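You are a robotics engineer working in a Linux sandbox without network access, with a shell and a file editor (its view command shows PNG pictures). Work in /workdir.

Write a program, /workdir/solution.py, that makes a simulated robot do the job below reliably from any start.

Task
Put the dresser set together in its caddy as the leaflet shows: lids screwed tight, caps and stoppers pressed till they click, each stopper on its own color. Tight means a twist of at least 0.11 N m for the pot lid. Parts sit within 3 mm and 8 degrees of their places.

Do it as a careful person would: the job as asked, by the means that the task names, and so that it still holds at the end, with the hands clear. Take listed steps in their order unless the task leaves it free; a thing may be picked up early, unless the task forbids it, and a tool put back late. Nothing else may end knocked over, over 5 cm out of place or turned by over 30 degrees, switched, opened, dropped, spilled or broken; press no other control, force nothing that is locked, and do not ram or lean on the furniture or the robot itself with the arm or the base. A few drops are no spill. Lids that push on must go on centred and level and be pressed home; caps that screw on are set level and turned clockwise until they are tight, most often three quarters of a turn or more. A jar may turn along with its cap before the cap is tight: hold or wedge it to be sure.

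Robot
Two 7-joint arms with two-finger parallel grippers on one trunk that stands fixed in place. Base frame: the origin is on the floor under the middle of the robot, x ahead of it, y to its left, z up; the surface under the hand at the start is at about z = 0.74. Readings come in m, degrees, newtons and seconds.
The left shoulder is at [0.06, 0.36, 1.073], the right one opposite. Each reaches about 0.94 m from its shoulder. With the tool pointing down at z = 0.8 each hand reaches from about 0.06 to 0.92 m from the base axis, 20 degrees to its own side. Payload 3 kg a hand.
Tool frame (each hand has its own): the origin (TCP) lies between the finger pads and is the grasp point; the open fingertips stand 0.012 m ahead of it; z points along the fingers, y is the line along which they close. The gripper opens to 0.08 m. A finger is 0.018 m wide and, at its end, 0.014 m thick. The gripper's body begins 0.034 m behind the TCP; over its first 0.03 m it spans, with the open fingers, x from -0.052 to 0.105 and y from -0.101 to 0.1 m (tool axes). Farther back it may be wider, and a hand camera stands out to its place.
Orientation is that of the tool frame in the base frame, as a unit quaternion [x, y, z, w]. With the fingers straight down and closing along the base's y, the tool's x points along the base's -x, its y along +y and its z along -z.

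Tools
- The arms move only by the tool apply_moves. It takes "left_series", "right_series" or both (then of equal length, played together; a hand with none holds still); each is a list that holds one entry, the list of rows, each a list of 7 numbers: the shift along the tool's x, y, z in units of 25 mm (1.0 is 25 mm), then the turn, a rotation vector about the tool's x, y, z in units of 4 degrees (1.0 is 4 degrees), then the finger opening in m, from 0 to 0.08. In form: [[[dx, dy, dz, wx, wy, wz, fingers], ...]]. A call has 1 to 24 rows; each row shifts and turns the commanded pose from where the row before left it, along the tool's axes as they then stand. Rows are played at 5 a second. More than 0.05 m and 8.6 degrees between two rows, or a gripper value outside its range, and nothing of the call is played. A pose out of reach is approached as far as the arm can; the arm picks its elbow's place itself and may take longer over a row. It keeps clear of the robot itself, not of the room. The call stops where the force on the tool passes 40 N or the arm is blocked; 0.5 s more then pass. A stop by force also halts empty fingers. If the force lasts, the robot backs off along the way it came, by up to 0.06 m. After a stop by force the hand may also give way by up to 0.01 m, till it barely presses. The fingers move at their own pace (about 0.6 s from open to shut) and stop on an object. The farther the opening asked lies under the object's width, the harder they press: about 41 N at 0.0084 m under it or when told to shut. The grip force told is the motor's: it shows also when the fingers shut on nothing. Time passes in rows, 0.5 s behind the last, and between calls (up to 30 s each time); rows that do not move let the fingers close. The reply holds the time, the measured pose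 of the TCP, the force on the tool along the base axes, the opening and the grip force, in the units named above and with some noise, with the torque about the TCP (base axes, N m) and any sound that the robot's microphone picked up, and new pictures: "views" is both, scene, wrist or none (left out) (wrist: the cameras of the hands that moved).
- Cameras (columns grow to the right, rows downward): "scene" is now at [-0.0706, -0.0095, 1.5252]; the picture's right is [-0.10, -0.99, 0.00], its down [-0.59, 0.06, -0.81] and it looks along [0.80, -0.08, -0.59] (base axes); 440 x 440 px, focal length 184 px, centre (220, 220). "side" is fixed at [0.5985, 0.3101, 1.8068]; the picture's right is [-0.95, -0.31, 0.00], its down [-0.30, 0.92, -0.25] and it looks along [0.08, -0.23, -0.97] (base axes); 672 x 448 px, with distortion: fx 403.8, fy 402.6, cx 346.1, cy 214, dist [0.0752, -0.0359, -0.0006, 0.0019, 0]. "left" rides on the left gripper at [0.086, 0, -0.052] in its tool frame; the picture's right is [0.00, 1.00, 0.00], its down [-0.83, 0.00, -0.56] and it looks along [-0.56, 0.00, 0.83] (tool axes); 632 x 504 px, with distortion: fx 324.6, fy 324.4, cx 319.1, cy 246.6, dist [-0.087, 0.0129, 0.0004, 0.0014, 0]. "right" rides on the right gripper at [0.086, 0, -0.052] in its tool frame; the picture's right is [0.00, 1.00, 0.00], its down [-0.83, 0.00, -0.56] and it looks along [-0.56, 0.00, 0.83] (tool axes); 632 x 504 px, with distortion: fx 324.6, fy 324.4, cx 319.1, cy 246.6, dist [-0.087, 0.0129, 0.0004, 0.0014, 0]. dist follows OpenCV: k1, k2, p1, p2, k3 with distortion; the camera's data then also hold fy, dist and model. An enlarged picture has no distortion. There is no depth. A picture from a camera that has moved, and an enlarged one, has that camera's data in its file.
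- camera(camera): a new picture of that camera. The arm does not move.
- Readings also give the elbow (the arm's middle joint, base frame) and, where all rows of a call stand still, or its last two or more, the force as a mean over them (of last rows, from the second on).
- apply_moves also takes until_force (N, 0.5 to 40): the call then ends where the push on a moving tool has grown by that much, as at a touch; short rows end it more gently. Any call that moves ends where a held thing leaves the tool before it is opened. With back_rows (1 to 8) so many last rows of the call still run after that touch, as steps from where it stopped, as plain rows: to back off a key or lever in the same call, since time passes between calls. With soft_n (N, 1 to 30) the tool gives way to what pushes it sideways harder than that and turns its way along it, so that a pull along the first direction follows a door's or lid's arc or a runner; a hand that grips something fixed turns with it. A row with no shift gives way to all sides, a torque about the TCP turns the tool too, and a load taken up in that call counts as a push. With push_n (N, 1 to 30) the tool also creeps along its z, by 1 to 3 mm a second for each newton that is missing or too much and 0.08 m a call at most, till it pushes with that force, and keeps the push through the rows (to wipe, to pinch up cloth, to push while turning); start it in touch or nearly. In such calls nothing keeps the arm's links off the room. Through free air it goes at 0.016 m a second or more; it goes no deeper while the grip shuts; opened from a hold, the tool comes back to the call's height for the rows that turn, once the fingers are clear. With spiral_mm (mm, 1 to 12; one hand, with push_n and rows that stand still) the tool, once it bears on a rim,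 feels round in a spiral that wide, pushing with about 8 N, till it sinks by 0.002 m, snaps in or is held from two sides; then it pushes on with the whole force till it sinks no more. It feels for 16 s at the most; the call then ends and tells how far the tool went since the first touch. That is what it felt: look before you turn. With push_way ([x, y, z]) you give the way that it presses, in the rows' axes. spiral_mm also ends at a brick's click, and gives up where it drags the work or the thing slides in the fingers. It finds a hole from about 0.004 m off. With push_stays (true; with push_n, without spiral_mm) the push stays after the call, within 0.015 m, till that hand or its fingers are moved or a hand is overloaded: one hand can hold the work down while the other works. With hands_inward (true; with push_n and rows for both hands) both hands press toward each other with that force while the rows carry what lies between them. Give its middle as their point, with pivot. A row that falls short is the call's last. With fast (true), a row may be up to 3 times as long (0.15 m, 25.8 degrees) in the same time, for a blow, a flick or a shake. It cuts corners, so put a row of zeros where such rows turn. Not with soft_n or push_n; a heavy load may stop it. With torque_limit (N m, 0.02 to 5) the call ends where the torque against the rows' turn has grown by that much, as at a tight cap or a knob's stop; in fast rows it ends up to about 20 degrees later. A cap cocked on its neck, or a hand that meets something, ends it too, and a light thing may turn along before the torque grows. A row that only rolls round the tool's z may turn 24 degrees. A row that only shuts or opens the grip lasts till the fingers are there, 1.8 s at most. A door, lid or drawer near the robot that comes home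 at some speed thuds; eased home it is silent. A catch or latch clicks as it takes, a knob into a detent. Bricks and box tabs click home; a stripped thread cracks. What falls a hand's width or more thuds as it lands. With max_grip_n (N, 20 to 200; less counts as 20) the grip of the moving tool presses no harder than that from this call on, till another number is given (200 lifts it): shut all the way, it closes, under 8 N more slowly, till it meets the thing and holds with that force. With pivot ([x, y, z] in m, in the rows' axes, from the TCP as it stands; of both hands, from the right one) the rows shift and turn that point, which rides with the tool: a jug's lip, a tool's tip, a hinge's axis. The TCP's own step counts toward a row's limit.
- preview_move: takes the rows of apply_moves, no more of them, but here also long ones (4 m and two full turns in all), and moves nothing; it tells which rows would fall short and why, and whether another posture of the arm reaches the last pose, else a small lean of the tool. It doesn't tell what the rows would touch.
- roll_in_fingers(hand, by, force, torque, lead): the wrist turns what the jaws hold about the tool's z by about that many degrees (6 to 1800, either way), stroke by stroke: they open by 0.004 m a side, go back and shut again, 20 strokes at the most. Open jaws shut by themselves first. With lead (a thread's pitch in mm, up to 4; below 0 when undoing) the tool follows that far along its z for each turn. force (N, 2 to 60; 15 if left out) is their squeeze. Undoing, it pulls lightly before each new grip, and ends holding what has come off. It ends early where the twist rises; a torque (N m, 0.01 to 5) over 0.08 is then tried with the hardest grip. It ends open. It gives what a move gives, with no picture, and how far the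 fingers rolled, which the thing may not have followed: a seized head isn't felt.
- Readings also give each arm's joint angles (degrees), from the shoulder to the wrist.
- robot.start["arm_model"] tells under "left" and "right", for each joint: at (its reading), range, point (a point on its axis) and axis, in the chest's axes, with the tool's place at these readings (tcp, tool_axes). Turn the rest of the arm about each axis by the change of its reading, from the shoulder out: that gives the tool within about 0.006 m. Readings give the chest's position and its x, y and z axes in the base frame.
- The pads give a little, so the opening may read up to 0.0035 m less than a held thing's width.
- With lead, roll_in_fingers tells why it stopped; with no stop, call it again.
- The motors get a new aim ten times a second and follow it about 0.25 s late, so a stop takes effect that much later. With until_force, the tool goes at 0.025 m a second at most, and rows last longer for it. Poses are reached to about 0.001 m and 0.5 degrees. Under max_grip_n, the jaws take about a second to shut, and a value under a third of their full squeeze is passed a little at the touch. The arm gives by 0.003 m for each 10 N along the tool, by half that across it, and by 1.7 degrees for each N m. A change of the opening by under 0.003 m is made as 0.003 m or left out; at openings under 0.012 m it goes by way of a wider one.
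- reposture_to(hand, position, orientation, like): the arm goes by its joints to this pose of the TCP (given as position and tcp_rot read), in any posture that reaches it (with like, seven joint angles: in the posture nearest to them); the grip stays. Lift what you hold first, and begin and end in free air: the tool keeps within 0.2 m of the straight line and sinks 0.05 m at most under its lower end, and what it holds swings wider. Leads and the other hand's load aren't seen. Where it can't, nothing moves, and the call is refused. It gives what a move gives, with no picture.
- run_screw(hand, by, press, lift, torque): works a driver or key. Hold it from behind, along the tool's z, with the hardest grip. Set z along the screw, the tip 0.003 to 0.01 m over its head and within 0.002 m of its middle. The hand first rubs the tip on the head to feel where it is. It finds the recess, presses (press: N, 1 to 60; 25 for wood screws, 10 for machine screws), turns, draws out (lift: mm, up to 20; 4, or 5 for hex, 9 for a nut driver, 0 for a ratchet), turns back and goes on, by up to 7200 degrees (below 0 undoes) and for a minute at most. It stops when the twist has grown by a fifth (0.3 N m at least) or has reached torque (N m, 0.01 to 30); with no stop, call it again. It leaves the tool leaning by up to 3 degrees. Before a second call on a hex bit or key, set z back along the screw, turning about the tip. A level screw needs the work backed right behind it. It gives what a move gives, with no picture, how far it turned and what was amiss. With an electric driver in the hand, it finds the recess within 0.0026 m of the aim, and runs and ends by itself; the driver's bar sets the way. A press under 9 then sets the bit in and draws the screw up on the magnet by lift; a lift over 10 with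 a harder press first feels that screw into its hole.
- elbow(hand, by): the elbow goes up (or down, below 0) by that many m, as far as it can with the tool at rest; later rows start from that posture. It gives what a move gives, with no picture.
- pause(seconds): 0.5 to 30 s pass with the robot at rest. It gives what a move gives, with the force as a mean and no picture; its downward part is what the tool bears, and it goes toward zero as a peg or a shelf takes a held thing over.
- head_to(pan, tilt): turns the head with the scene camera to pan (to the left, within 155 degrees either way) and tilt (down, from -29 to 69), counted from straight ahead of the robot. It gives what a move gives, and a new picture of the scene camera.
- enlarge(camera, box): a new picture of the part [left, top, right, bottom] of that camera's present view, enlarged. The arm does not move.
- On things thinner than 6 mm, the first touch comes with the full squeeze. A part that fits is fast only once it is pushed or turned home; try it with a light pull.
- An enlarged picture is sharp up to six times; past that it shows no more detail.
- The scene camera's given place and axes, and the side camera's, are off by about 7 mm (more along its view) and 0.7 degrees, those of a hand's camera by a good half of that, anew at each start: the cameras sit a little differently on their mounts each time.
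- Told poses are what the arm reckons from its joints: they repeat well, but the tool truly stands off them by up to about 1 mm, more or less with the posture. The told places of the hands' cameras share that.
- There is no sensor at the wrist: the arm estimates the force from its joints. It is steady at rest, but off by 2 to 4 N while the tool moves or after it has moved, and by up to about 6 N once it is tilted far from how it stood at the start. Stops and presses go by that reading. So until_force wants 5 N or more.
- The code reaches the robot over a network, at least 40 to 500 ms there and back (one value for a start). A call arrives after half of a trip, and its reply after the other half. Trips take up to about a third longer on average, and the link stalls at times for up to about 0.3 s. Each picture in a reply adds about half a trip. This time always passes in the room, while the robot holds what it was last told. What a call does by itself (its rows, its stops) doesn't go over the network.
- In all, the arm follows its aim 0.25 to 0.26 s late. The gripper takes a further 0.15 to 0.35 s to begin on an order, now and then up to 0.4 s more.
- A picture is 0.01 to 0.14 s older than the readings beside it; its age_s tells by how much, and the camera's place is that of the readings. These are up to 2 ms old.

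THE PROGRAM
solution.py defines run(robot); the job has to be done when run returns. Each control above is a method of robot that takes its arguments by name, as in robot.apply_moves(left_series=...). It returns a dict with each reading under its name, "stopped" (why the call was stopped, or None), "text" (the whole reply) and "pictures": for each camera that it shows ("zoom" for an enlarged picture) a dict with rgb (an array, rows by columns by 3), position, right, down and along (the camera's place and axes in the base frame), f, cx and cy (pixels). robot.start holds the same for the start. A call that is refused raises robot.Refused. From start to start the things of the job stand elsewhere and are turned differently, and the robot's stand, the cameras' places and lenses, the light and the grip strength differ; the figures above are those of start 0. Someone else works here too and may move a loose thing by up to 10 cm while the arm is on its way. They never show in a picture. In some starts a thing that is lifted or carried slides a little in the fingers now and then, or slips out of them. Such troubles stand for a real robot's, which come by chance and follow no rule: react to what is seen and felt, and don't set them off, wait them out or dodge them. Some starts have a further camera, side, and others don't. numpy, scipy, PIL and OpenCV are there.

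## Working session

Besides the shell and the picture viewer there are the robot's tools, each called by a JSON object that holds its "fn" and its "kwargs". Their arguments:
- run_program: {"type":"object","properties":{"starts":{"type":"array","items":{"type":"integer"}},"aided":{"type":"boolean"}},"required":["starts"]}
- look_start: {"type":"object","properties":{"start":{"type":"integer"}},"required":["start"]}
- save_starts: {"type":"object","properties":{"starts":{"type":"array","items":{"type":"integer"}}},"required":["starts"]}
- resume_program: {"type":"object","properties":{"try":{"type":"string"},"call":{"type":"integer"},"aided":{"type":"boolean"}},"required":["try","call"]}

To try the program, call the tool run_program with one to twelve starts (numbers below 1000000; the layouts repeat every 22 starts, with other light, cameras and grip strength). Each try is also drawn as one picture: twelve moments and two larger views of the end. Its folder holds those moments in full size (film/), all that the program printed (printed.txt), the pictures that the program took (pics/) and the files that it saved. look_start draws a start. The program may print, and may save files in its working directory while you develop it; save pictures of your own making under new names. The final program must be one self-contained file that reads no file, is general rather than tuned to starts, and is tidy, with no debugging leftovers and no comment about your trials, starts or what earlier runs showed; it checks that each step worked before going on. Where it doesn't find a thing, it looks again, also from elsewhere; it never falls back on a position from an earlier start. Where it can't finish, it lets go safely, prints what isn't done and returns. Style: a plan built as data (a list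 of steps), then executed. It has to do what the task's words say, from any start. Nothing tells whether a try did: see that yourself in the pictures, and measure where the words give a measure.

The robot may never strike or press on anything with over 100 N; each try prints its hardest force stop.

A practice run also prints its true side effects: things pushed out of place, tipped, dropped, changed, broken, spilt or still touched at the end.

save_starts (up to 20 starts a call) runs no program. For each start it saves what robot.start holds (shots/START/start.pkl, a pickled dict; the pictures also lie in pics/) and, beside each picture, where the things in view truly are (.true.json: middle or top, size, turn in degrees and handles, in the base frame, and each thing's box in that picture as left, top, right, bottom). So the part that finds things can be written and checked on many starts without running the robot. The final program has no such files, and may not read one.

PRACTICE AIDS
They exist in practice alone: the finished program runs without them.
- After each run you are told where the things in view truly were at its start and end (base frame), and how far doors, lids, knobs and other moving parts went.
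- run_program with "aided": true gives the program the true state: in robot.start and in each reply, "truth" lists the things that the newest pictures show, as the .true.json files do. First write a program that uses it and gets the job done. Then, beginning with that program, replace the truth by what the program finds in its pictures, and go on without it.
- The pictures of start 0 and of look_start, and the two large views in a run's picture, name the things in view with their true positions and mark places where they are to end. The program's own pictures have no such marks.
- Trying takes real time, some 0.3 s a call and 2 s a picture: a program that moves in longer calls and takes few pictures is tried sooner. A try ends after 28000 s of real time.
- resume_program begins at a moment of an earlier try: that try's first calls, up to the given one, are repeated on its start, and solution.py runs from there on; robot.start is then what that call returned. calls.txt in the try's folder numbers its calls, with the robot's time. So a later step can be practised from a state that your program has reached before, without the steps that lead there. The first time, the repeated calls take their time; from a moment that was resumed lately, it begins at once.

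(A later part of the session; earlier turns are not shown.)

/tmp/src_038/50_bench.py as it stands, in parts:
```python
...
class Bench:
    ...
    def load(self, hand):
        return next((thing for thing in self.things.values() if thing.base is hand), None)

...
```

View /workdir/runs/039_start89/film.png

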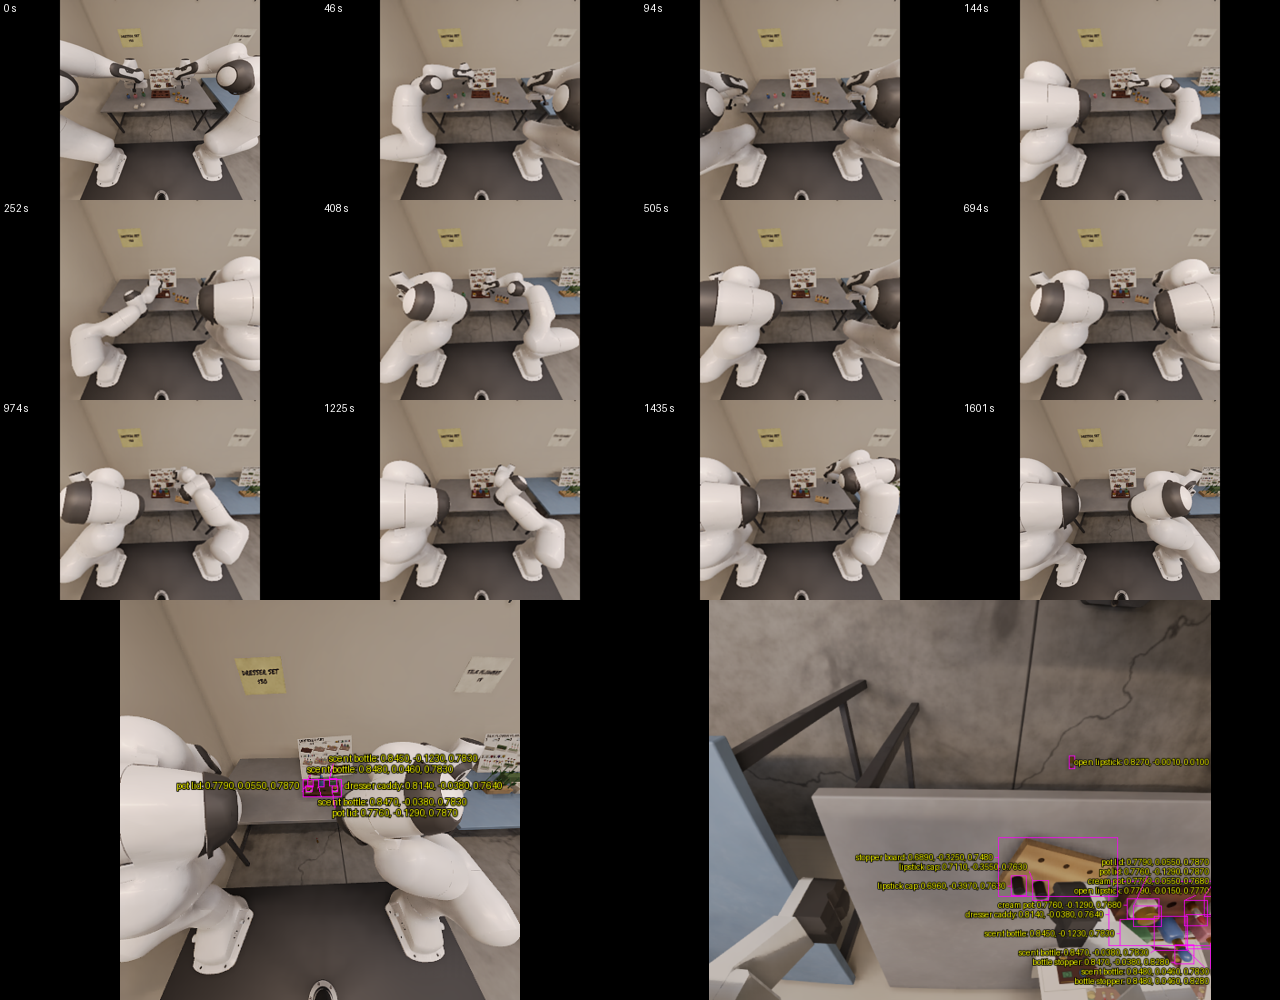

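```bash
cd /workdir; ls runs/039_start89/pics | grep png | awk -F_ '$1>=276 && $1<=335' | tr '\n' ' '; cat src/80_job.py
```

```text
276_right.png 277_right.png 279_right.png 283_right.png 285_right.png 293_left.png 295_left.png 299_left.png 301_left.png 303_left.png 307_left.png 308_left.png 310_left.png 317_left.png 321_right.png 323_right.png 327_right.png 329_right.png 331_right.png 334_right.png # ------------------------------------------------------------------ the job


@dataclass(frozen=True)
class Step:
    """After the action, the part is at `place` in the frame of base, `depth` deep in or over it (mm)."""
    action: str
    part: str
    base: str
    place: tuple
    depth: float


def into_pocket(part, pocket):
    return [Step("set", part, "caddy", (*POCKETS[pocket][:2], 8), 15)]


def onto(action, part, base, loose, home, depth):
    return [Step("set", part, base, (0, 0, loose), depth), Step(action, part, base, (0, 0, home), depth)]


SIDES = ("left", "right")
PLAN = list(itertools.chain(
    *(into_pocket(f"{side} pot", f"{side} pot") for side in SIDES),
    *(onto("screw", f"{side} lid", f"{side} pot", 35, 30, 5) for side in SIDES),
    *(into_pocket(f"{colour} bottle", colour) for colour in ("green", "blue", "pink")),
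    *(onto("press", f"{colour} stopper", f"{colour} bottle", 62, 60, 9) for colour in ("green", "blue", "pink")),
    *(into_pocket(f"{side} lipstick", f"{side} lipstick") for side in SIDES),
    *(onto("press", f"{side} cap", f"{side} lipstick", 30, 28.4, 29) for side in SIDES)))

TRIES = 8
TWIST = 0.2
PUSHES = (12, 18, 24, 30, 36)


class Job:
    """Carries out the plan's steps. Each action raises a Mishap unless its check shows that it worked."""

    def __init__(self, robot):
        self.robot, self.bench = robot, Bench(robot)
        self.handler = Handler(self.bench)
        self.done, self.clicked = set(), set()

    def set(self, part, base, place, depth):
        self.clicked.discard(part)
        clicks = {hand: hand.clicks for hand in self.bench.hands}
        hand = self.handler.bring(part, base, place, depth)
        if hand.clicks > clicks[hand]:
            self.clicked.add(part)
        try:
            self.bench.check_seat(hand.view(), part, depth)
        except Mishap:
            self.handler.check_release(hand, part)
            raise

    def screw(self, part, base, place, depth):
        hand, grasp = self.handler.handiest(part, [grasp for grasp in grasps(part.kind) if grasp.cost == 0])
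        self.handler.grip(part, hand, grasp, FULL_GRIP)
        hand.screw(720, 0.08)
        # Short turns from here on, so that the caddy can't be swung round.
        tight = any(hand.screw(25, TWIST) for _ in range(3))
        part.put(base.pose @ place, base)
        # A twist that has moved the caddy was ample; any other is confirmed by a second one.
        if tight and angle_between(self.bench.caddy.pose, self.bench.turned_caddy(hand.view(), part)) < 2:
            tight = hand.screw(15, TWIST)
        self.handler.withdraw(hand)
        view = hand.view()
        self.bench.caddy.put(self.bench.turned_caddy(view, part), None)
        self.bench.check_seat(view, part, depth)
        if not tight:
            raise Mishap(f"the {part.name} isn't tight")

    def press(self, part, base, place, depth):
        hand, grasp = self.handler.handiest(part, fingertips_at(part.shape.height))
        clicks = hand.clicks
        self.handler.touch(part, hand, grasp)
        for force in PUSHES:
            hand.push(force)
            if hand.clicks > clicks or part in self.clicked:
                self.clicked.add(part)
                part.put(base.pose @ place, base)
                break
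        self.handler.withdraw(hand)
        self.bench.check_seat(hand.view(), part, depth)
        if part not in self.clicked:
            raise Mishap(f"the {part.name} didn't click")

    def pending(self):
        """The steps still to do, among them those of a part that has left its place."""
        things = self.bench.things
        self.done = {step for step in self.done if things[step.part].base is things[step.base]}
        return [step for step in PLAN if step not in self.done]

    def next_step(self):
        self.bench.search()
        step, things = self.pending()[0], self.bench.things
        action = getattr(self, step.action)
        action(things[step.part], things[step.base], frame(np.multiply(step.place, MM)), step.depth * MM)
        self.done.add(step)

    def attempt(self, work):
        """Does the work. After a mishap it gets the hands clear and tries again, now and then with a fresh grasp."""
        for count in range(1, TRIES + 1):
            try:
                return work()
            except (Mishap, self.robot.Refused):
                if count == TRIES:
                    raise
            for hand in self.bench.hands:
                with contextlib.suppress(Mishap):
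                    self.handler.withdraw(hand)
                    if count % 3 == 0:
                        self.handler.put_aside(hand)

    def finish(self):
        """Leaves the hands empty and clear."""
        for hand in self.bench.hands:
            with contextlib.suppress(Mishap, self.robot.Refused):
                self.handler.withdraw(hand)
                self.handler.put_aside(hand)
                self.bench.park(hand)


def run(robot):
    job = Job(robot)
    try:
        job.attempt(job.bench.survey)
        while job.pending():
            job.attempt(job.next_step)
    except (Mishap, robot.Refused) as trouble:
        print(f"Stopped: {trouble}")
    job.finish()
    for step in job.pending():
        print(f"Not done: {step.action} the {step.part}")
```

```bash
cd /workdir; python - <<'E'
from PIL import Image, ImageDraw
names=['293_left','295_left','299_left','301_left','303_left','307_left']
W=Image.new('RGB',(632*3,504*2))
for i,n in enumerate(names):
    im=Image.open(f'runs/039_start89/pics/{n}.png').convert('RGB'); ImageDraw.Draw(im).text((5,5),n,fill=(255,255,0))
    W.paste(im,(632*(i%3),504*(i//3)))
W.save('/tmp/m89.png')
E
for n in 293 295 299 301 303 307; do python -c "
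import json;d=json.load(open('/workdir/runs/039_start89/pics/${n}_left.json'));print($n,d['position'],d['along'])"; done
```

```text
293 [0.6708, -0.0139, 0.9597] [-0.0679, -0.1215, -0.9903]
295 [0.6707, -0.0138, 0.885] [-0.0703, -0.1288, -0.9892]
299 [0.9028, 0.0457, 0.9593] [-0.1393, 0.0118, -0.9902]
301 [0.9028, 0.0436, 0.9371] [-0.1394, 0.012, -0.9901]
303 [0.9046, 0.0451, 0.9371] [-0.1487, 0.0035, -0.9889]
307 [0.9036, 0.0442, 0.9747] [-0.1456, 0.0195, -0.9891]
```

View /tmp/m89.png

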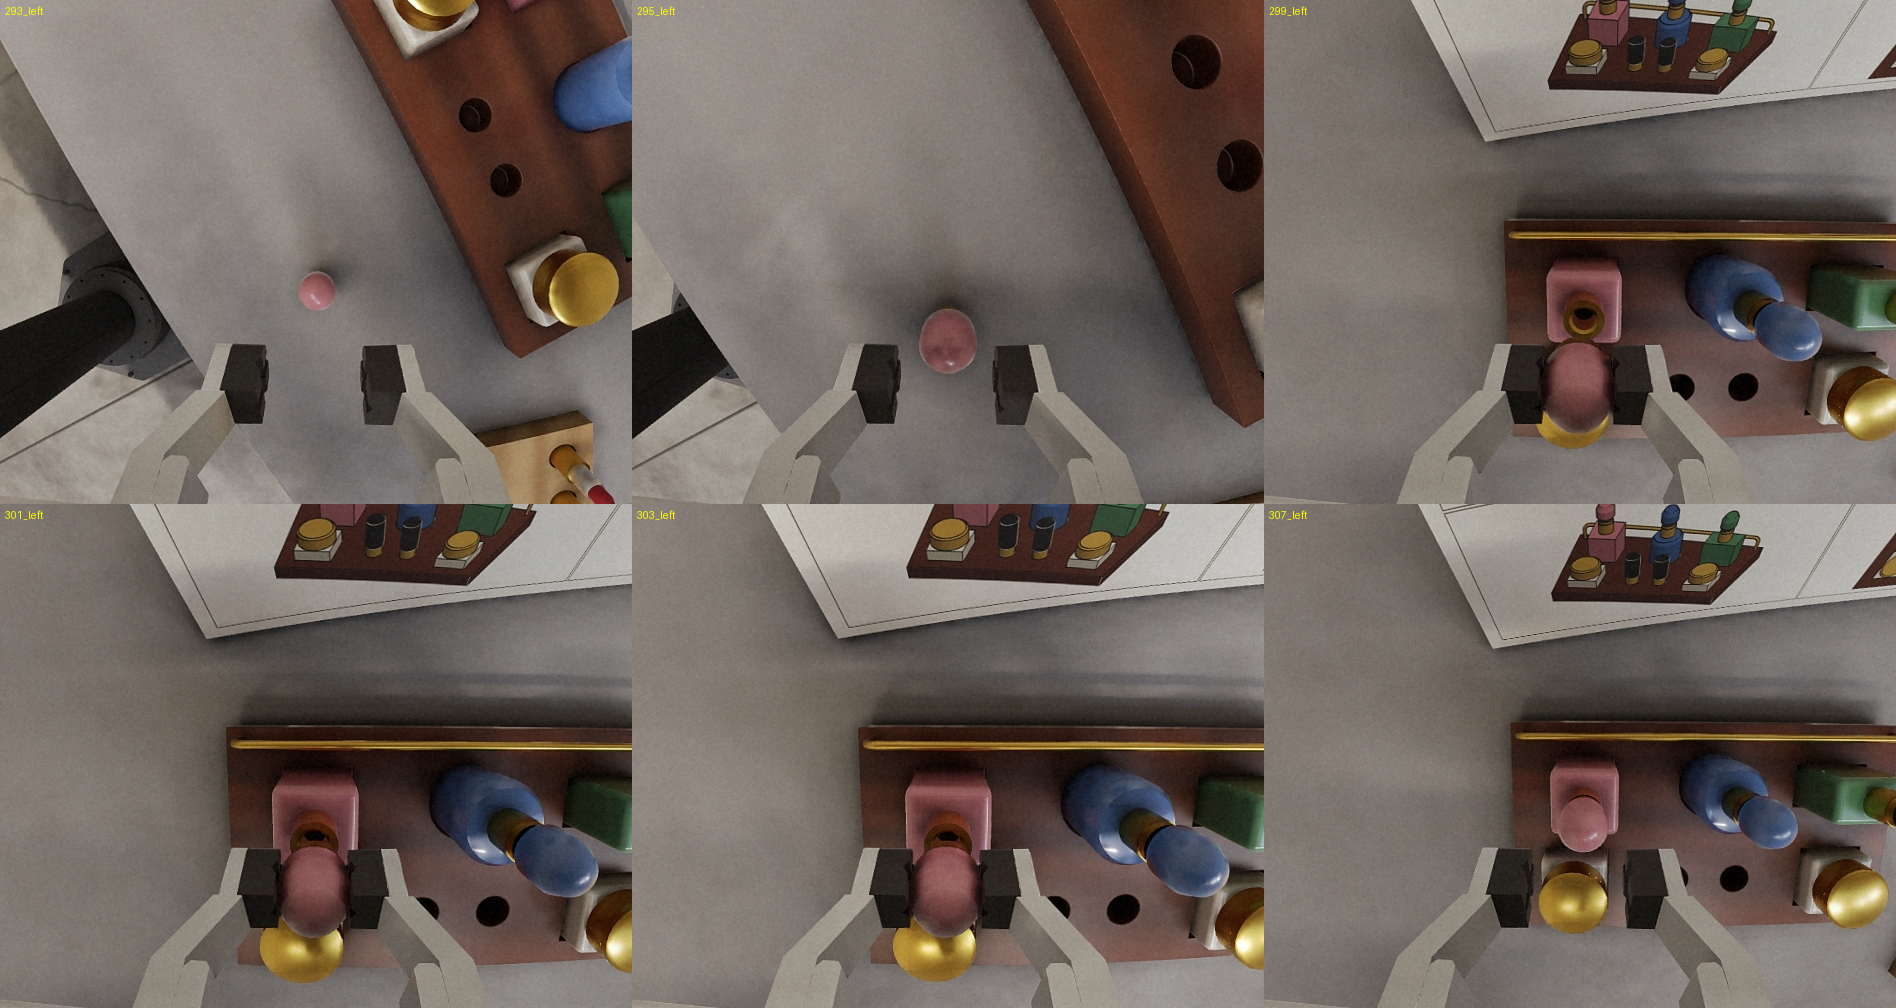

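```bash
cd /workdir; cat src/70_handling.py
```

```text
# ----------------------------------------------------------------- handling


class Handler:
    """Takes things, carries them and sets them down."""

    def __init__(self, bench):
        self.bench = bench

    def approach(self, thing, hand, grasp, opening):
        """Brings the hand to just above the thing, looking at it on the way; returns the tool's pose for the grasp."""
        bench = self.bench
        clear = carry(thing.pose, thing.shape.skin)[:, 2].max() + FINGERTIP + 10 * MM

        def above(height):
            tool = thing.pose @ grasp.tool
            return raised(tool, max(height - tool[2, 3], 8 * MM))

        view = bench.look_from(hand, above(max(CRUISE, clear + 0.03)), opening)
        bench.confirm(view, thing)
        bench.review(view, thing)
        hand.move(above(clear), step=0.015)
        bench.confirm(hand.view(), thing)
        return thing.pose @ grasp.tool

    def touch(self, thing, hand, grasp):
        hand.move(raised(self.approach(thing, hand, grasp, 0.0), -4 * MM), step=0.002, until_force=6)

    def grip(self, thing, hand, grasp, squeeze=GENTLE_GRIP):
        goal = self.approach(thing, hand, grasp, grasp.width + SPARE_OPENING)
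        if hand.move(goal, step=0.005, until_force=8):
            raise Mishap(f"the fingers met something on their way to the {thing.name}")
        hand.set_fingers(0.0, squeeze)
        if not grasp.width - grasp.give < hand.opening < grasp.width + 2 * MM:
            raise Mishap(f"the fingers didn't close on the {thing.name}")

    def take(self, thing, hand, grasp):
        self.grip(thing, hand, grasp)
        thing.put(thing.pose, hand)
        thing.grip = thing.local = shifted(thing.local, -carry(thing.local, thing.shape.middle) * (0, 1, 0))
        hand.move(raised(hand.pose, 0.02), step=0.007)
        self.bench.check_load(hand)

    def hover(self, thing, goal, base, depth):
        """Brings a held thing to just over the goal, and lines it up with base by sight; returns the goal as seen."""
        bench, hand = self.bench, thing.base
        place = goal if base is None else inverse(base.pose) @ goal

        def target():
            return place if base is None else base.pose @ place

        def measure(view):
            bench.inspect(hand, view)
            if base is not None:
                bench.confirm(view, base)

        measure(bench.look_from(hand, raised(target(), depth + 0.025) @ inverse(thing.local)))
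        tool = raised(target(), 4 * MM * (base is None)) @ inverse(thing.local)
        if hand.linkage.posture(tool).spare < 0 or bench.room().hand_gaps(hand, tool, hand.opening).min() < -0.5 * MM:
            raise Mishap(f"the {thing.name} can't be set down as it is held")
        for _ in range(3):
            stopped = hand.move(raised(target(), depth + 0.005) @ inverse(thing.local), step=0.005, until_force=8)
            bench.check_load(hand)
            if stopped:
                raise Mishap(f"the {thing.name} met something over its place")
            measure(hand.view())
            if offset_between(thing.pose, target()) < (2 if base is None else 0.6) * MM:
                break
        return target()

    def set_down(self, thing, goal, base=None, depth=5 * MM):
        """Lowers a held thing till it touches, feels for the way in if it bears on a rim,
        and lets go if it has got to the goal."""
        hand, target = thing.base, self.hover(thing, goal, base, depth)
        leeway = (7 if base is None else 3) * MM

        def height():
            self.bench.check_load(hand)
            return thing.pose[2, 3] - target[2, 3]

        hand.move(raised(target, -leeway) @ inverse(thing.local), step=0.002, until_force=6)
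        for feeling in ({}, {"spiral_mm": 3}):
            if base is not None and height() > leeway:
                hand.push(8, **feeling)
                hand.move(raised(hand.pose, -max(height() + leeway, MM)), step=0.002, until_force=6)
        if height() > leeway:
            raise Mishap(f"the {thing.name} stuck on its way down")
        thing.put(target, base)
        if thing.clings and base is not None:
            self.wipe_off(hand, thing)
        self.withdraw(hand)
        if base is None:
            self.check_release(hand, thing)

    def wipe_off(self, hand, thing):
        """Opens the fingers and moves them to and fro past a thing that its base holds back."""
        hand.set_fingers(hand.opening + SPARE_OPENING)
        middle, along, room = hand.pose, unit(hand.pose[:3, 0] * [1, 1, 0]), self.bench.room(thing)
        for reach in (8, -8, 10, -10, 12, -12, 13, -13, 0):
            pose = shifted(middle, reach * MM * along)
            if room.crowding(hand, pose, hand.opening) < np.inf:
                hand.move(pose, step=0.004, until_force=12)

    def check_release(self, hand, thing):
        """A thing may cling to a finger and come up with it; shutting the fingers shows that."""
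        if Room([thing]).hand_gaps(hand, hand.pose, 0.0).min() < 3 * MM:
            return
        hand.set_fingers(0.0)
        thing.clings = hand.opening > 6 * MM
        if thing.clings:
            thing.put(hand.pose @ thing.grip, hand)
            raise Mishap(f"the {thing.name} clings to a finger")

    def withdraw(self, hand):
        """Opens a hand that carries nothing, and raises it clear of the things."""
        if not self.bench.load(hand) and hand.fingers < hand.opening - 2 * MM:
            hand.set_fingers(hand.opening + SPARE_OPENING)
        if hand.pose[2, 3] < CRUISE + 0.03:
            hand.move(raised(hand.pose, 0.055), step=0.015)
            self.bench.check_load(hand)

    def bring(self, thing, base, place, depth):
        """Carries the thing, by way of the table if need be, to its place on base; returns the hand that did it."""
        for _ in range(6):
            route, last = plan_route(self.bench, thing, base.pose @ place)
            fallen = not is_upright(thing.pose)
            if route.hand is None:
                self.dislodge(thing)
                raise Mishap(f"the {thing.name} can't be brought to its place")
            if thing.base is not route.hand:
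                self.take(thing, route.hand, route.grasp)
            if last:
                self.set_down(thing, route.goal, base, depth)
                return route.hand
            self.set_down(thing, route.goal)
            if fallen and is_upright(route.goal):
                thing.forget()
                self.bench.search()
        raise Mishap(f"the {thing.name} gets no nearer to its place")

    def dislodge(self, thing):
        """Gets a thing into the open by any grasp at all, or else by dragging it; it has to be measured anew."""
        bench = self.bench
        if thing.base not in bench.hands:
            route = best_route(bench.room(thing), bench.hands, makeshifts(thing.kind), thing.pose, [thing.pose])
            if route.hand is None:
                return self.drag(thing)
            self.take(thing, route.hand, route.grasp)
        self.put_aside(thing.base)

    def drag(self, thing):
        route = plan_drag(self.bench, thing)
        if route.hand is None:
            raise thing.lose("is out of the hands' reach")
        hand, way = route.hand, route.goal[:3, 3] - thing.pose[:3, 3]
        self.touch(thing, hand, route.grasp)
        hand.move(shifted(hand.pose, way), step=0.004, **hand.pressing(6))
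        thing.put(route.goal, None)
        thing.forget()
        self.withdraw(hand)

    def put_aside(self, hand):
        """Lowers what the hand holds by touch onto the nearest bare table, and lets go; it has to be measured anew."""
        thing = self.bench.load(hand)
        if thing is None:
            return
        room = self.bench.room()
        foot = np.r_[carry(thing.pose, thing.shape.middle)[:2], lowest(thing.shape, thing.pose)]
        spots = free_spots(self.bench, thing, [(foot, 0.0), (hand.linkage.shoulder, 0.72)], 8)
        tools = [shifted(hand.pose, spot + 5 * MM * UP - foot) for spot in spots]
        costs = [hand.linkage.posture(tool).strain + room.crowding(hand, tool, hand.opening) + k
                 for k, tool in enumerate(tools)]
        if min(costs, default=np.inf) < np.inf:
            with contextlib.suppress(Mishap):
                self.bench.go(hand, raised(tools[np.argmin(costs)], 0.025))
        hand.move(raised(hand.pose, TABLE - 0.02 - lowest(thing.shape, thing.pose)), step=0.003, until_force=6)
        thing.forget()
        self.withdraw(hand)
        self.check_release(hand, thing)

    def handiest(self, thing, options):
        """The best hand, and the best of the options, for working on a thing where it is."""
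        route = best_route(self.bench.room(thing), self.bench.hands, options, thing.pose, [thing.pose])
        if route.hand is None:
            raise thing.lose("is out of the hands' reach")
        return route.hand, route.grasp
```

```bash
cd /workdir; ls runs/039_start89/pics | grep png | awk -F_ '$1>=300' | tr '\n' ' '; echo; sed -n 400,513p runs/039_start89/calls.txt | awk '{printf "%s:%s ", $1,$2}'
```

```text
301_left.png 303_left.png 307_left.png 308_left.png 310_left.png 317_left.png 321_right.png 323_right.png 327_right.png 329_right.png 331_right.png 334_right.png 338_right.png 339_right.png 341_right.png 345_right.png 347_right.png 348_right.png 349_right.png 350_right.png 353_left.png 355_right.png 357_left.png 359_right.png 361_left.png 363_right.png 365_left.png 368_right.png 370_right.png 372_right.png 373_right.png 375_right.png 376_right.png 377_right.png 378_right.png 379_right.png 380_right.png 383_left.png 385_right.png 387_left.png 389_right.png 391_left.png 393_right.png 395_left.png 397_right.png 400_right.png 402_right.png 403_right.png 405_right.png 406_right.png 408_right.png 409_right.png 411_right.png 412_right.png 414_left.png 416_right.png 418_left.png 420_right.png 422_left.png 424_right.png 426_left.png 428_right.png 431_right.png 433_right.png 434_right.png 436_right.png 437_right.png 438_right.png 439_right.png 440_right.png 441_right.png 444_left.png 446_right.png 448_left.png 450_right.png 452_left.png 454_right.png 456_left.png 458_right.png 460_right.png 462_right.png 463_right.png 466_right.png 467_right.png 468_right.png 470_right.png 472_right.png 473_right.png 475_right.png 476_right.png 478_right.png 480_left.png 482_right.png 484_left.png 487_right.png 489_left.png 491_right.png 493_left.png 495_right.png 497_right.png 499_right.png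 500_right.png 502_right.png 504_right.png 506_right.png 508_right.png 509_right.png 510_right.png 512_left.png 514_right.png 516_left.png 518_right.png 520_left.png 522_right.png 524_left.png 526_right.png 527_right.png 530_right.png 531_right.png 533_right.png 534_right.png 535_right.png 537_right.png 539_right.png 541_right.png 543_left.png 545_right.png 547_left.png 549_right.png 551_left.png 553_right.png 555_left.png 557_right.png 559_right.png 561_right.png 562_right.png 564_right.png 565_right.png 
400:1160.2 401:1163.3 402:1166.5 403:1169.6 404:1172.7 405:1174.7 406:1177.0 407:1179.2 408:1183.7 409:1186.5 410:1192.0 411:1192.9 412:1198.4 413:1201.4 414:1225.5 415:1231.0 416:1231.8 417:1235.3 418:1237.8 419:1243.3 420:1244.1 421:1249.6 422:1252.6 423:1255.1 424:1260.6 425:1261.4 426:1264.9 427:1271.3 428:1272.5 429:1275.4 430:1278.4 431:1281.3 432:1284.3 433:1287.2 434:1290.1 435:1293.0 436:1296.0 437:1299.1 438:1302.2 439:1305.3 440:1307.3 441:1309.6 442:1311.6 443:1316.1 444:1318.9 445:1324.4 446:1325.2 447:1330.8 448:1333.8 449:1352.0 450:1357.6 451:1358.4 452:1361.9 453:1364.3 454:1366.0 455:1371.5 456:1372.3 457:1375.8 458:1380.2 459:1383.1 460:1386.1 461:1389.1 462:1392.7 463:1396.4 464:1399.3 465:1402.3 466:1405.4 467:1408.6 468:1411.8 469:1414.9 470:1417.1 471:1419.2 472:1421.3 473:1425.8 474:1428.8 475:1434.5 476:1440.1 477:1443.2 478:1462.3 479:1467.8 480:1468.7 481:1472.2 482:1497.3 483:1503.0 484:1503.8 485:1509.5 486:1512.5 487:1517.2 488:1520.2 489:1523.3 490:1526.4 491:1529.2 492:1532.3 493:1535.5 494:1538.6 495:1541.6 496:1545.5 497:1548.5 498:1551.7 499:1553.7 500:1555.8 501:1557.9 502:1562.9 503:1565.8 504:1571.3 505:1572.1 506:1577.6 507:1580.7 508:1583.3 509:1588.8 510:1589.7 511:1593.2 512:1599.7 513:1600.7 
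```

```bash
cd /workdir; cat src/50_bench.py
```

```text
# ------------------------------------------------------- what is known to be where

CRUISE = TABLE + 0.135


class Thing:
    """A thing whose pose (local) is kept relative to its base: another thing, a hand or (None) the table.
    seat: the local pose at which it was put there; grip: the one at which it was last taken."""

    def __init__(self, name, kind):
        self.name, self.kind, self.shape = name, kind, kind.shape
        self.base = self.local = self.seat = self.grip = None
        self.lost, self.clings = True, False

    @property
    def pose(self):
        return self.local if self.base is None else self.base.pose @ self.local

    @property
    def known(self):
        return not self.lost and (not isinstance(self.base, Thing) or self.base.known)

    def put(self, pose, base):
        self.base, self.lost = base, False
        self.local = self.seat = pose if base is None else inverse(base.pose) @ pose

    def correct(self, pose):
        """Takes over a measured pose, unless that is farther off than the thing's pocket lets it go."""
        local = pose if self.base is None else inverse(self.base.pose) @ pose
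        if self.base is None or self.base.kind is not CADDY or offset_between(local, self.seat) < 2 * MM:
            self.local = local

    def forget(self):
        """Keeps the last pose only as a hint for the search."""
        if isinstance(self.base, Hand):
            self.put(self.pose, None)
        self.lost = True

    def lose(self, why):
        """Forgets the pose; returns the mishap to raise."""
        self.forget()
        return Mishap(f"the {self.name} {why}")


class Room:
    """The things as points, to tell how near a hand comes to them."""

    FAR = 0.02

    def __init__(self, things):
        clouds = [carry(thing.pose, thing.shape.skin) for thing in things]
        self.points = np.vstack([np.zeros((0, 3))] + clouds).T.copy()
        self.owners = np.repeat(np.arange(len(clouds)), [len(cloud) for cloud in clouds])
        self.slabs = [(k, thing.shape.solids[0], inverse(thing.pose))
                      for k, thing in enumerate(things) if thing.kind in (CADDY, BOARD)]
        self.count, self.memory = len(clouds), {}

    def gaps(self, bodies):
        """The least distance of the bodies (shape, pose) from each thing, and lastly from the table."""
        def close_to(box, points):
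            return ((points > box.low[:, None] - self.FAR) & (points < box.high[:, None] + self.FAR)).all(0)

        gaps = np.full(self.count + 1, self.FAR)
        for shape, pose in bodies:
            local = pose[:3, :3].T @ (self.points - pose[:3, 3:])
            near = close_to(shape, local)
            local, owners = local[:, near], self.owners[near]
            for solid in shape.solids if len(owners) else ():
                near = close_to(solid, local)
                if near.any():
                    np.minimum.at(gaps, owners[near], solid.distance(local[:, near].T))
            heights = shape.skin @ pose[2, :3] + pose[2, 3] - TABLE
            gaps[-1] = min(gaps[-1], heights.min())
            # An edge could dip into a broad top between that top's points.
            for k, slab, back in self.slabs if heights.min() < 0.035 else ():
                foot = shape.skin[heights < heights.min() + MM]
                gaps[k] = min(gaps[k], slab.distance(carry(back @ pose, foot)).min())
        return gaps

    def hand_gaps(self, hand, tool, opening, load=None):
        bodies = [(fingers_at(round(opening / MM)), tool), (HAND_BODY, tool), (WRIST, hand.linkage.wrist(tool))]
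        return self.gaps(bodies + ([(load.shape, tool @ load.local)] if load else []))

    def crowding(self, hand, tool, opening):
        """How cramped a tool pose is; infinite if the hand would touch something."""
        key = hand, round(opening / MM), (np.round(tool, 4) + 0.0).tobytes()
        if key not in self.memory:
            gaps = self.hand_gaps(hand, tool, opening) / MM
            self.memory[key] = np.inf if gaps.min() < 1 else np.sum(np.maximum(8 - gaps, 0) ** 2) / 8
        return self.memory[key]


class Bench:
    """The things on the table, and the two hands that look for them and move among them."""

    def __init__(self, robot):
        self.hands = [Hand(robot, "left"), Hand(robot, "right")]
        kinds = {"caddy": CADDY, "board": BOARD, "leaflet": LEAFLET}
        for side in ("left", "right"):
            kinds.update({f"{side} pot": POT, f"{side} lid": LID, f"{side} lipstick": LIPSTICK, f"{side} cap": CAP})
        for colour in BOTTLES:
            kinds.update({f"{colour} bottle": BOTTLES[colour], f"{colour} stopper": STOPPERS[colour]})
        self.things = {name: Thing(name, kind) for name, kind in kinds.items()}
        self.caddy, self.board = self.things["caddy"], self.things["board"]
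        self.edge, self.corners, self.vain_searches = 0.0, None, 0

    def known(self, *but):
        return [thing for thing in self.things.values() if thing.known and thing not in but]

    def missing(self):
        return [thing for thing in self.things.values() if thing.lost and thing.kind is not LEAFLET]

    def screens(self, *but):
        """What may hide a thing from a camera."""
        return [(thing.shape, thing.pose) for thing in self.known(*but)]

    def load(self, hand):
        return next((thing for thing in self.things.values() if thing.base is hand), None)

    def room(self, *but):
        return Room([thing for thing in self.known(*but) if thing.base not in self.hands])

    # Moving

    def way(self, hand, goal):
        """Poses that lead up, across as low as is safely possible, and down to the goal."""
        room, load, best, widest = self.room(), self.load(hand), None, 2 * MM
        low = max(hand.pose[2, 3], goal[2, 3], 0 if load else CRUISE)
        for rise in (0, 0.012, 0.025, 0.04, 0.06, 0.08, 0.11, 0.14, 0.18):
            ends = [raised(pose, max(0, min(low, 0.98) + rise - pose[2, 3])) for pose in (hand.pose, goal)]
            gap = np.inf
            for pose in [ends[0]] + hand.linkage.glide(*ends, 0.02):
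                gap = min(gap, room.hand_gaps(hand, pose, hand.fingers, load).min())
                if gap < widest:
                    break
            else:
                best, widest = ends, gap
            if widest > 17 * MM:
                break
        if best is None:
            raise Mishap("no free way for the hand")
        stops = [hand.pose, *best, goal]
        legs = [(a, b) for a, b in zip(stops, stops[1:]) if not np.allclose(a, b, atol=1e-5)]
        return [pose for a, b in legs for pose in hand.linkage.glide(a, b, 0.03 if load else 0.045)]

    def go(self, hand, goal, views="none"):
        for _ in range(2):
            stopped = hand.play(self.way(hand, goal) + [goal], views=views)
            self.check_load(hand)
            if stopped:
                raise Mishap(f"the {hand.side} hand was stopped: {stopped}")
            if gap_between(hand.pose, goal) < 4 * MM and angle_between(hand.pose, goal) < 2:
                return
        raise Mishap(f"the {hand.side} hand didn't get to its place")

    def park(self, hand):
        rest = tool_pose(hand.linkage.shoulder * [1, 1.4, 1] + [0.34, 0, -0.07], 180)
        if offset_between(hand.pose, rest) > 0.03:
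            self.go(hand, rest)

    def look_from(self, hand, goal, opening=0.08):
        """Takes the hand to the goal, the other one being out of its way, and returns its camera's view."""
        for other in self.hands:
            if other is not hand:
                self.park(other)
        if not self.load(hand):
            hand.fingers = min(opening, 0.08)
        self.go(hand, goal, "wrist")
        return hand.view()

    def check_load(self, hand):
        load = self.load(hand)
        if load and (hand.opening < 6 * MM or "left the tool" in (hand.reply["stopped"] or "")):
            raise load.lose("slipped out of the fingers")

    # Looking

    def viewpoints(self, hand, point, distance, count):
        """Tool poses from which the camera sees the point: the handiest, and others as unlike as can be."""
        room, options = self.room(), []
        inward = unit((hand.linkage.shoulder - point) * [1, 1, 0])
        for heading, tilt, short in itertools.product(range(0, 360, 30), (0, 18, -15), (0, 0.2, 0.4)):
            pose = hand.looking_at(point + inward * short * distance, heading, tilt, distance)
            cost = hand.linkage.posture(pose).strain + 4 * short + abs(tilt) / 30
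            if cost < 4 and room.hand_gaps(hand, pose, 0.08, self.load(hand)).min() >= Room.FAR:
                options.append((cost, pose))
        chosen = []
        while options and len(chosen) < count:
            def appeal(option):
                cost, pose = option
                unlike = [angle_between(pose, other) + 1.5 * math.degrees(np.linalg.norm(pose[:3, 2] - other[:3, 2]))
                          for other in chosen]
                return min(unlike, default=-angle_between(pose, hand.pose) / 3) - 15 * cost

            chosen.append(max(options, key=appeal)[1])
        return chosen

    def overviews(self):
        """Views from high up over the table, more and more of it."""
        left, right = self.hands
        for hand, x, y, heading, tilt in ((right, 0.76, -0.2, 180, 12), (left, 0.76, 0.2, 180, 12),
                                          (right, 0.85, -0.35, 150, 0), (left, 0.85, 0.35, 210, 0),
                                          (right, 0.68, -0.05, 230, 10), (left, 0.68, 0.05, 130, 10),
                                          (right, 0.65, -0.45, 180, 15), (left, 0.65, 0.45, 180, 15)):
            yield self.look_from(hand, hand.looking_at(np.array([x, y, TABLE]), heading, tilt, 0.44))

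    def views_of(self, pose):
        """Three nearer views of the table round a place, by the hand that is best placed for them;
        after a search in vain they are taken from elsewhere."""
        aside = turn("z", 137 * self.vain_searches) @ (0.03 if self.vain_searches else 0, 0, 0)
        point = np.r_[pose[:2, 3], TABLE + 0.015] + aside
        for hand in sorted(self.hands, key=lambda each: np.linalg.norm(each.linkage.shoulder - point)):
            for distance in ((0.24, 0.2, 0.28)[self.vain_searches % 3], 0.32):
                goals = self.viewpoints(hand, point, distance, 3)
                if goals and gap_between(goals[0], goals[1]) > 0.04:
                    return [self.look_from(hand, goal) for goal in goals]
        return []

    def calibrate(self, hand):
        """Looks at the caddy from round about, to learn how the camera sits on the hand."""
        views, poses = [], []
        goals = self.viewpoints(hand, carry(self.caddy.pose, CADDY.shape.middle), 0.27, 5)
        for goal in sorted(goals, key=lambda pose: -hand.linkage.posture(pose).roll):
            view = self.look_from(hand, goal)
            fit = fit_resting(view, CADDY, self.caddy.pose, self.screens(self.caddy), 22 * MM, 3, lift=6)
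            fit = refine([view], CADDY, fit.pose, slack((5, 5, 5), (0.6, 0.6, 0.6)), self.screens(self.caddy), 3.0)
            if fit.good:
                views, poses = views + [view], poses + [fit.pose]
        if len(views) >= 4:
            pose, error = hand.calibrate(views, poses)
            if error < 1.0:
                self.caddy.put(pose, None)
                return True
        return False

    def find_caddy(self):
        for view in self.overviews():
            fits = find(view, CADDY, lift=6)
            if fits:
                return self.caddy.put(upright(*fits[0].pose[:2, 3], TABLE, yaw_of(fits[0].pose)), None)
        raise Mishap("the caddy is nowhere to be seen")

    def place_leaflet(self):
        hand = self.hands[1]
        for heading in (180, 205, 155):
            view = self.look_from(hand, hand.looking_at(self.caddy.pose[:3, 3] + [0.12, 0, 0], heading, -12, 0.46))
            pose = find_leaflet([view], self.caddy.pose)
            if pose is not None:
                return self.things["leaflet"].put(pose, None)

    def survey(self):
        """Calibrates both cameras and finds every thing."""
        for hand in reversed(self.hands):
            for attempt in range(3):
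                if attempt or self.caddy.lost:
                    self.find_caddy()
                    self.place_leaflet()
                if self.calibrate(hand):
                    break
            else:
                raise Mishap(f"the {hand.side} camera couldn't be calibrated")
        views = []
        for view in self.overviews():
            views.append(view)
            self.take_stock(view)
            if len(views) > 1 and not self.missing():
                break
        self.edge = find_near_edge(views)
        self.search()
        points = np.vstack([carry(thing.pose, thing.shape.skin) for thing in self.known()])
        feet = points[points[:, 2] < TABLE + 0.03, :2]
        self.corners = feet.min(0), feet.max(0)

    def take_stock(self, view):
        """Enters the things not yet found that this view shows standing on the table."""
        for thing in self.missing():
            if thing.local is None and thing.name not in BOARD_PLACES:
                fits = find(view, thing.kind, self.screens())
                pose = next((fit.pose for fit in fits if self.in_bounds(thing.shape, fit.pose)
                             and self.room().gaps([(thing.shape, fit.pose)]).min() > -2 * MM), None)
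                if pose is not None and thing is self.board:
                    self.stock_board(view, pose)
                elif pose is not None:
                    thing.put(pose, None)

    def in_bounds(self, shape, pose):
        """Whether a thing could be at this pose: on the table or on another thing, and not behind the leaflet."""
        leaflet, middle = self.things["leaflet"], carry(pose, shape.middle)
        if leaflet.known:
            across, behind, _ = carry(inverse(leaflet.pose), middle)
            if behind > 0 and abs(across) < 0.25:
                return False
        gaps = self.room().gaps([(shape, pose)])
        resting = gaps[-1] > -4 * MM and gaps.min() < 6 * MM
        return resting and middle[0] > self.edge and offset_between(pose, self.caddy.pose) < 0.7

    def search(self):
        """Finds whatever is missing."""
        for thing in self.missing():
            best = Fit(None)
            for place in self.likely_places(thing) if thing.lost else ():
                fit = self.examine(thing, place)
                if fit.merit and offset_between(fit.pose, place) > 0.1:
                    fit = self.examine(thing, fit.pose)
                best = best_fit([best, fit])
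                if best.sure or not thing.lost:
                    break
            if thing.lost and not best.good:
                self.vain_searches += 1
                raise Mishap(f"the {thing.name} is nowhere to be seen")
            self.vain_searches = 0
            if thing is self.board and thing.lost:
                thing.put(min(likenesses(BOARD, best.pose), key=lambda pose: angle_between(pose, thing.pose)), None)
            elif thing.lost:
                stayed = thing.base is not None and gap_between(best.pose, thing.pose) < 4 * MM
                thing.put(best.pose, thing.base if stayed and is_upright(best.pose) else None)

    def likely_places(self, thing):
        """Where a missing thing was last, and then wherever it seems to be from high up."""
        if thing.local is not None:
            yield thing.pose
        standing, points = self.leads(thing, list(self.overviews()), self.caddy.pose, 0.6)
        places = standing + [frame(point) for point in points]
        for k, pose in enumerate(places):
            if all(offset_between(pose, other) > 0.06 for other in places[:k]):
                yield pose

    def leads(self, thing, views, middle, radius):
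        """Poses at which the thing seems to stand on the table, and points round middle that have its colour."""
        standing, paint = [], thing.kind.paint
        for view in views:
            self.take_stock(view)
            # Gold, white and black show up on many things; the bottles' colours only on their like and the leaflet.
            alike = [other for other in self.known()
                     if paint not in BOTTLES or other.kind.paint == paint or other.kind is LEAFLET]
            view.blank([(solid, other.pose) for other in alike for solid in other.shape.solids
                        if other not in (self.caddy, self.board) or solid is not other.shape.solids[0]])
            standing += [fit.pose for fit in find(view, thing.kind, self.screens())]
        if thing.kind.large:
            return standing, []
        return standing, blobs(views, thing.kind, middle[:3, 3], radius, self.edge, self.screens())

    def examine(self, thing, place):
        """Looks at a place from three sides, and returns the fit of the thing that suits these pictures best."""
        kind, views, others = thing.kind, self.views_of(place), self.screens()
        if not views:
            return Fit(place)
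        level = slack((3, 3, 1), (0, 0, 4))
        unmoved = refine(views, kind, fit_resting(views[0], kind, place, others, 10 * MM, 6).pose, level, others)
        standing, points = self.leads(thing, views, place, 0.25)
        fits = [refine(views, kind, pose, level, others) for pose in standing]
        for point in points:
            fits.append(fit_anyhow(views, kind, point, others))
            if fits[-1].sure:
                break
        fits = [fit for fit in fits if fit.paint > 0.1 and fit.edges > 0.5] + [unmoved] * int(unmoved.edges > 0.65)
        fits = [fit for fit in fits if fit.seen > 0.3 and self.in_bounds(kind.shape, fit.pose)]
        best = strongest(fits + [Fit(place)])[0]
        return replace(best, pose=tidied(kind, cap_way_up(views, best.pose, others) if kind is CAP else best.pose))

    def stock_board(self, view, pose):
        """Enters the board and the small parts on it, as their colours show them to be laid out."""
        def layout(board, order):
            names = [f"{colour} stopper" for colour in order] + list(BOARD_PLACES)[3:]
            return [(self.things[name], board @ frame(np.multiply(place, MM)))
                    for name, place in zip(names, BOARD_PLACES.values())]

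        options = itertools.product((pose, spun(pose, 180)), itertools.permutations(("pink", "green", "blue")))
        board, order = max(options, key=lambda each: sum(paint_at(view, thing.kind, place, ())[0]
                                                         for thing, place in layout(*each)))
        self.board.put(board, None)
        for thing, place in layout(board, order):
            thing.put(place, self.board)

    def follow(self, view, thing, least=0.2):
        """Measures a resting thing anew near where it was. Returns False if at least that share
        of it should be in view and it isn't there."""
        others, large = self.screens(thing), thing.kind.large
        outline = Outline(view, thing.shape, thing.pose, others)
        if len(outline) < max(least * outline.total, 20):
            return True
        guess = raised(thing.pose, TABLE - thing.pose[2, 3]) if large else thing.pose
        yaw, lift = (1.5, 0.5) if large else (5, 0)
        for reach in (1, 3) if thing.base is None else (0.6,):
            fit = fit_resting(view, thing.kind, guess, others, reach * 5 * MM, reach * yaw, lift)
            if fit.good:
                thing.correct(fit.pose)
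                return True
            if large and fit.edges > 0.45 and gap_between(fit.pose, guess) < 1.5 * MM:
                return True
        return False

    def follow_bases(self, view, thing):
        """Measures what the thing stands on; one that it half hides and that can't have moved far may go unseen."""
        if thing.base is not None and thing.base.base is None:
            self.confirm(view, thing.base)
        elif thing.base is not None:
            self.follow_bases(view, thing.base)
            self.follow(view, thing.base, 0.35)

    def turned_caddy(self, view, lid):
        """The pose of the caddy, which may have gone along with the clockwise turn of a lid."""
        poses = [spun(self.caddy.pose, -angle, lid.pose[:3, 3]) for angle in np.arange(0, 18, 0.25)]
        ticks = np.arange(-2, 3) * MM
        return search([view], CADDY, poses, grid(ticks, ticks, [0]), self.screens(self.caddy))[0]

    def confirm(self, view, thing, least=0.2):
        self.follow_bases(view, thing)
        if not self.follow(view, thing, least):
            raise thing.lose("isn't where it was")

    def review(self, view, thing):
        """Measures the loose things round this one."""
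        for other in self.known(thing, self.caddy, self.board, self.things["leaflet"]):
            if other.base is None and offset_between(other.pose, thing.pose) < 0.17:
                self.confirm(view, other, 0.8)

    def inspect(self, hand, view):
        """Measures how the hand holds its load."""
        load = self.load(hand)
        fit = fit_held(view, load.kind, load.grip, load.local)
        if not fit.good:
            raise Mishap(f"the {load.name} isn't seen between the fingers")
        load.put(fit.pose, hand)

    def check_seat(self, view, thing, depth):
        """Makes sure that a thing sits where it is thought to, `depth` deep in or over its base."""
        self.follow_bases(view, thing)
        fit = refine([view], thing.kind, thing.pose, slack((0.6, 0.6, 3), (0, 0, 2)), self.screens(thing), 9.0)
        if not fit.good or offset_between(fit.pose, thing.pose) > 4 * MM:
            raise thing.lose("isn't in its place")
        if abs(fit.pose[2, 3] - thing.pose[2, 3]) > min(depth / 2, 4.5 * MM):
            thing.put(fit.pose, thing.base)
            raise Mishap(f"the {thing.name} isn't seated")
```

```bash
cd /workdir; cat > /tmp/mont.py <<'E'
import sys
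from PIL import Image, ImageDraw
run=sys.argv[1]; names=sys.argv[2:]
n=len(names); cols=4 if n>6 else 3; s=0.75 if cols==4 else 1
w,h=int(632*s),int(504*s)
W=Image.new('RGB',(w*cols,h*((n+cols-1)//cols)))
for i,nm in enumerate(names):
    im=Image.open(f'/workdir/runs/{run}/pics/{nm}.png').convert('RGB').resize((w,h),Image.LANCZOS); ImageDraw.Draw(im).text((5,5),nm,fill=(255,255,0))
    W.paste(im,(w*(i%cols),h*(i//cols)))
W.save('/tmp/m89.png')
E
python /tmp/mont.py 039_start89 321_right 323_right 327_right 329_right 331_right 334_right 338_right 339_right 341_right 345_right 347_right 348_right
for n in 317_left 321_right 323_right 327_right 329_right 331_right 334_right 338_right 339_right 341_right 345_right 347_right 348_right; do python -c "
import json;d=json.load(open('/workdir/runs/039_start89/pics/${n}.json'));print('$n',d['position'],d['along'])"; done
```

```text
317_left [0.9151, 0.0269, 0.9702] [-0.3303, 0.0914, -0.9394]
321_right [0.7333, -0.343, 0.9463] [0.0245, 0.3435, -0.9388]
323_right [0.7332, -0.3427, 0.8955] [0.0245, 0.3432, -0.9389]
327_right [0.8451, 0.0022, 0.8896] [-0.3314, -0.0856, -0.9396]
329_right [0.8458, 0.0016, 0.8712] [-0.3394, -0.0883, -0.9365]
331_right [0.847, 0.0024, 0.8713] [-0.3396, -0.0884, -0.9364]
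334_right [0.846, 0.0009, 0.8714] [-0.3397, -0.0799, -0.9371]
338_right [0.846, 0.0016, 0.9051] [-0.3321, -0.0854, -0.9393]
339_right [0.7419, -0.399, 0.925] [-0.1169, 0.5563, -0.8227]
341_right [0.7408, -0.3991, 0.876] [-0.1095, 0.5487, -0.8289]
345_right [0.723, -0.3685, 0.8924] [0.0501, 0.561, -0.8263]
347_right [0.7368, -0.4304, 1.0436] [-0.0013, 0.5576, -0.8301]
348_right [0.7243, -0.2309, 1.0742] [0.0064, -0.2787, -0.9604]
```

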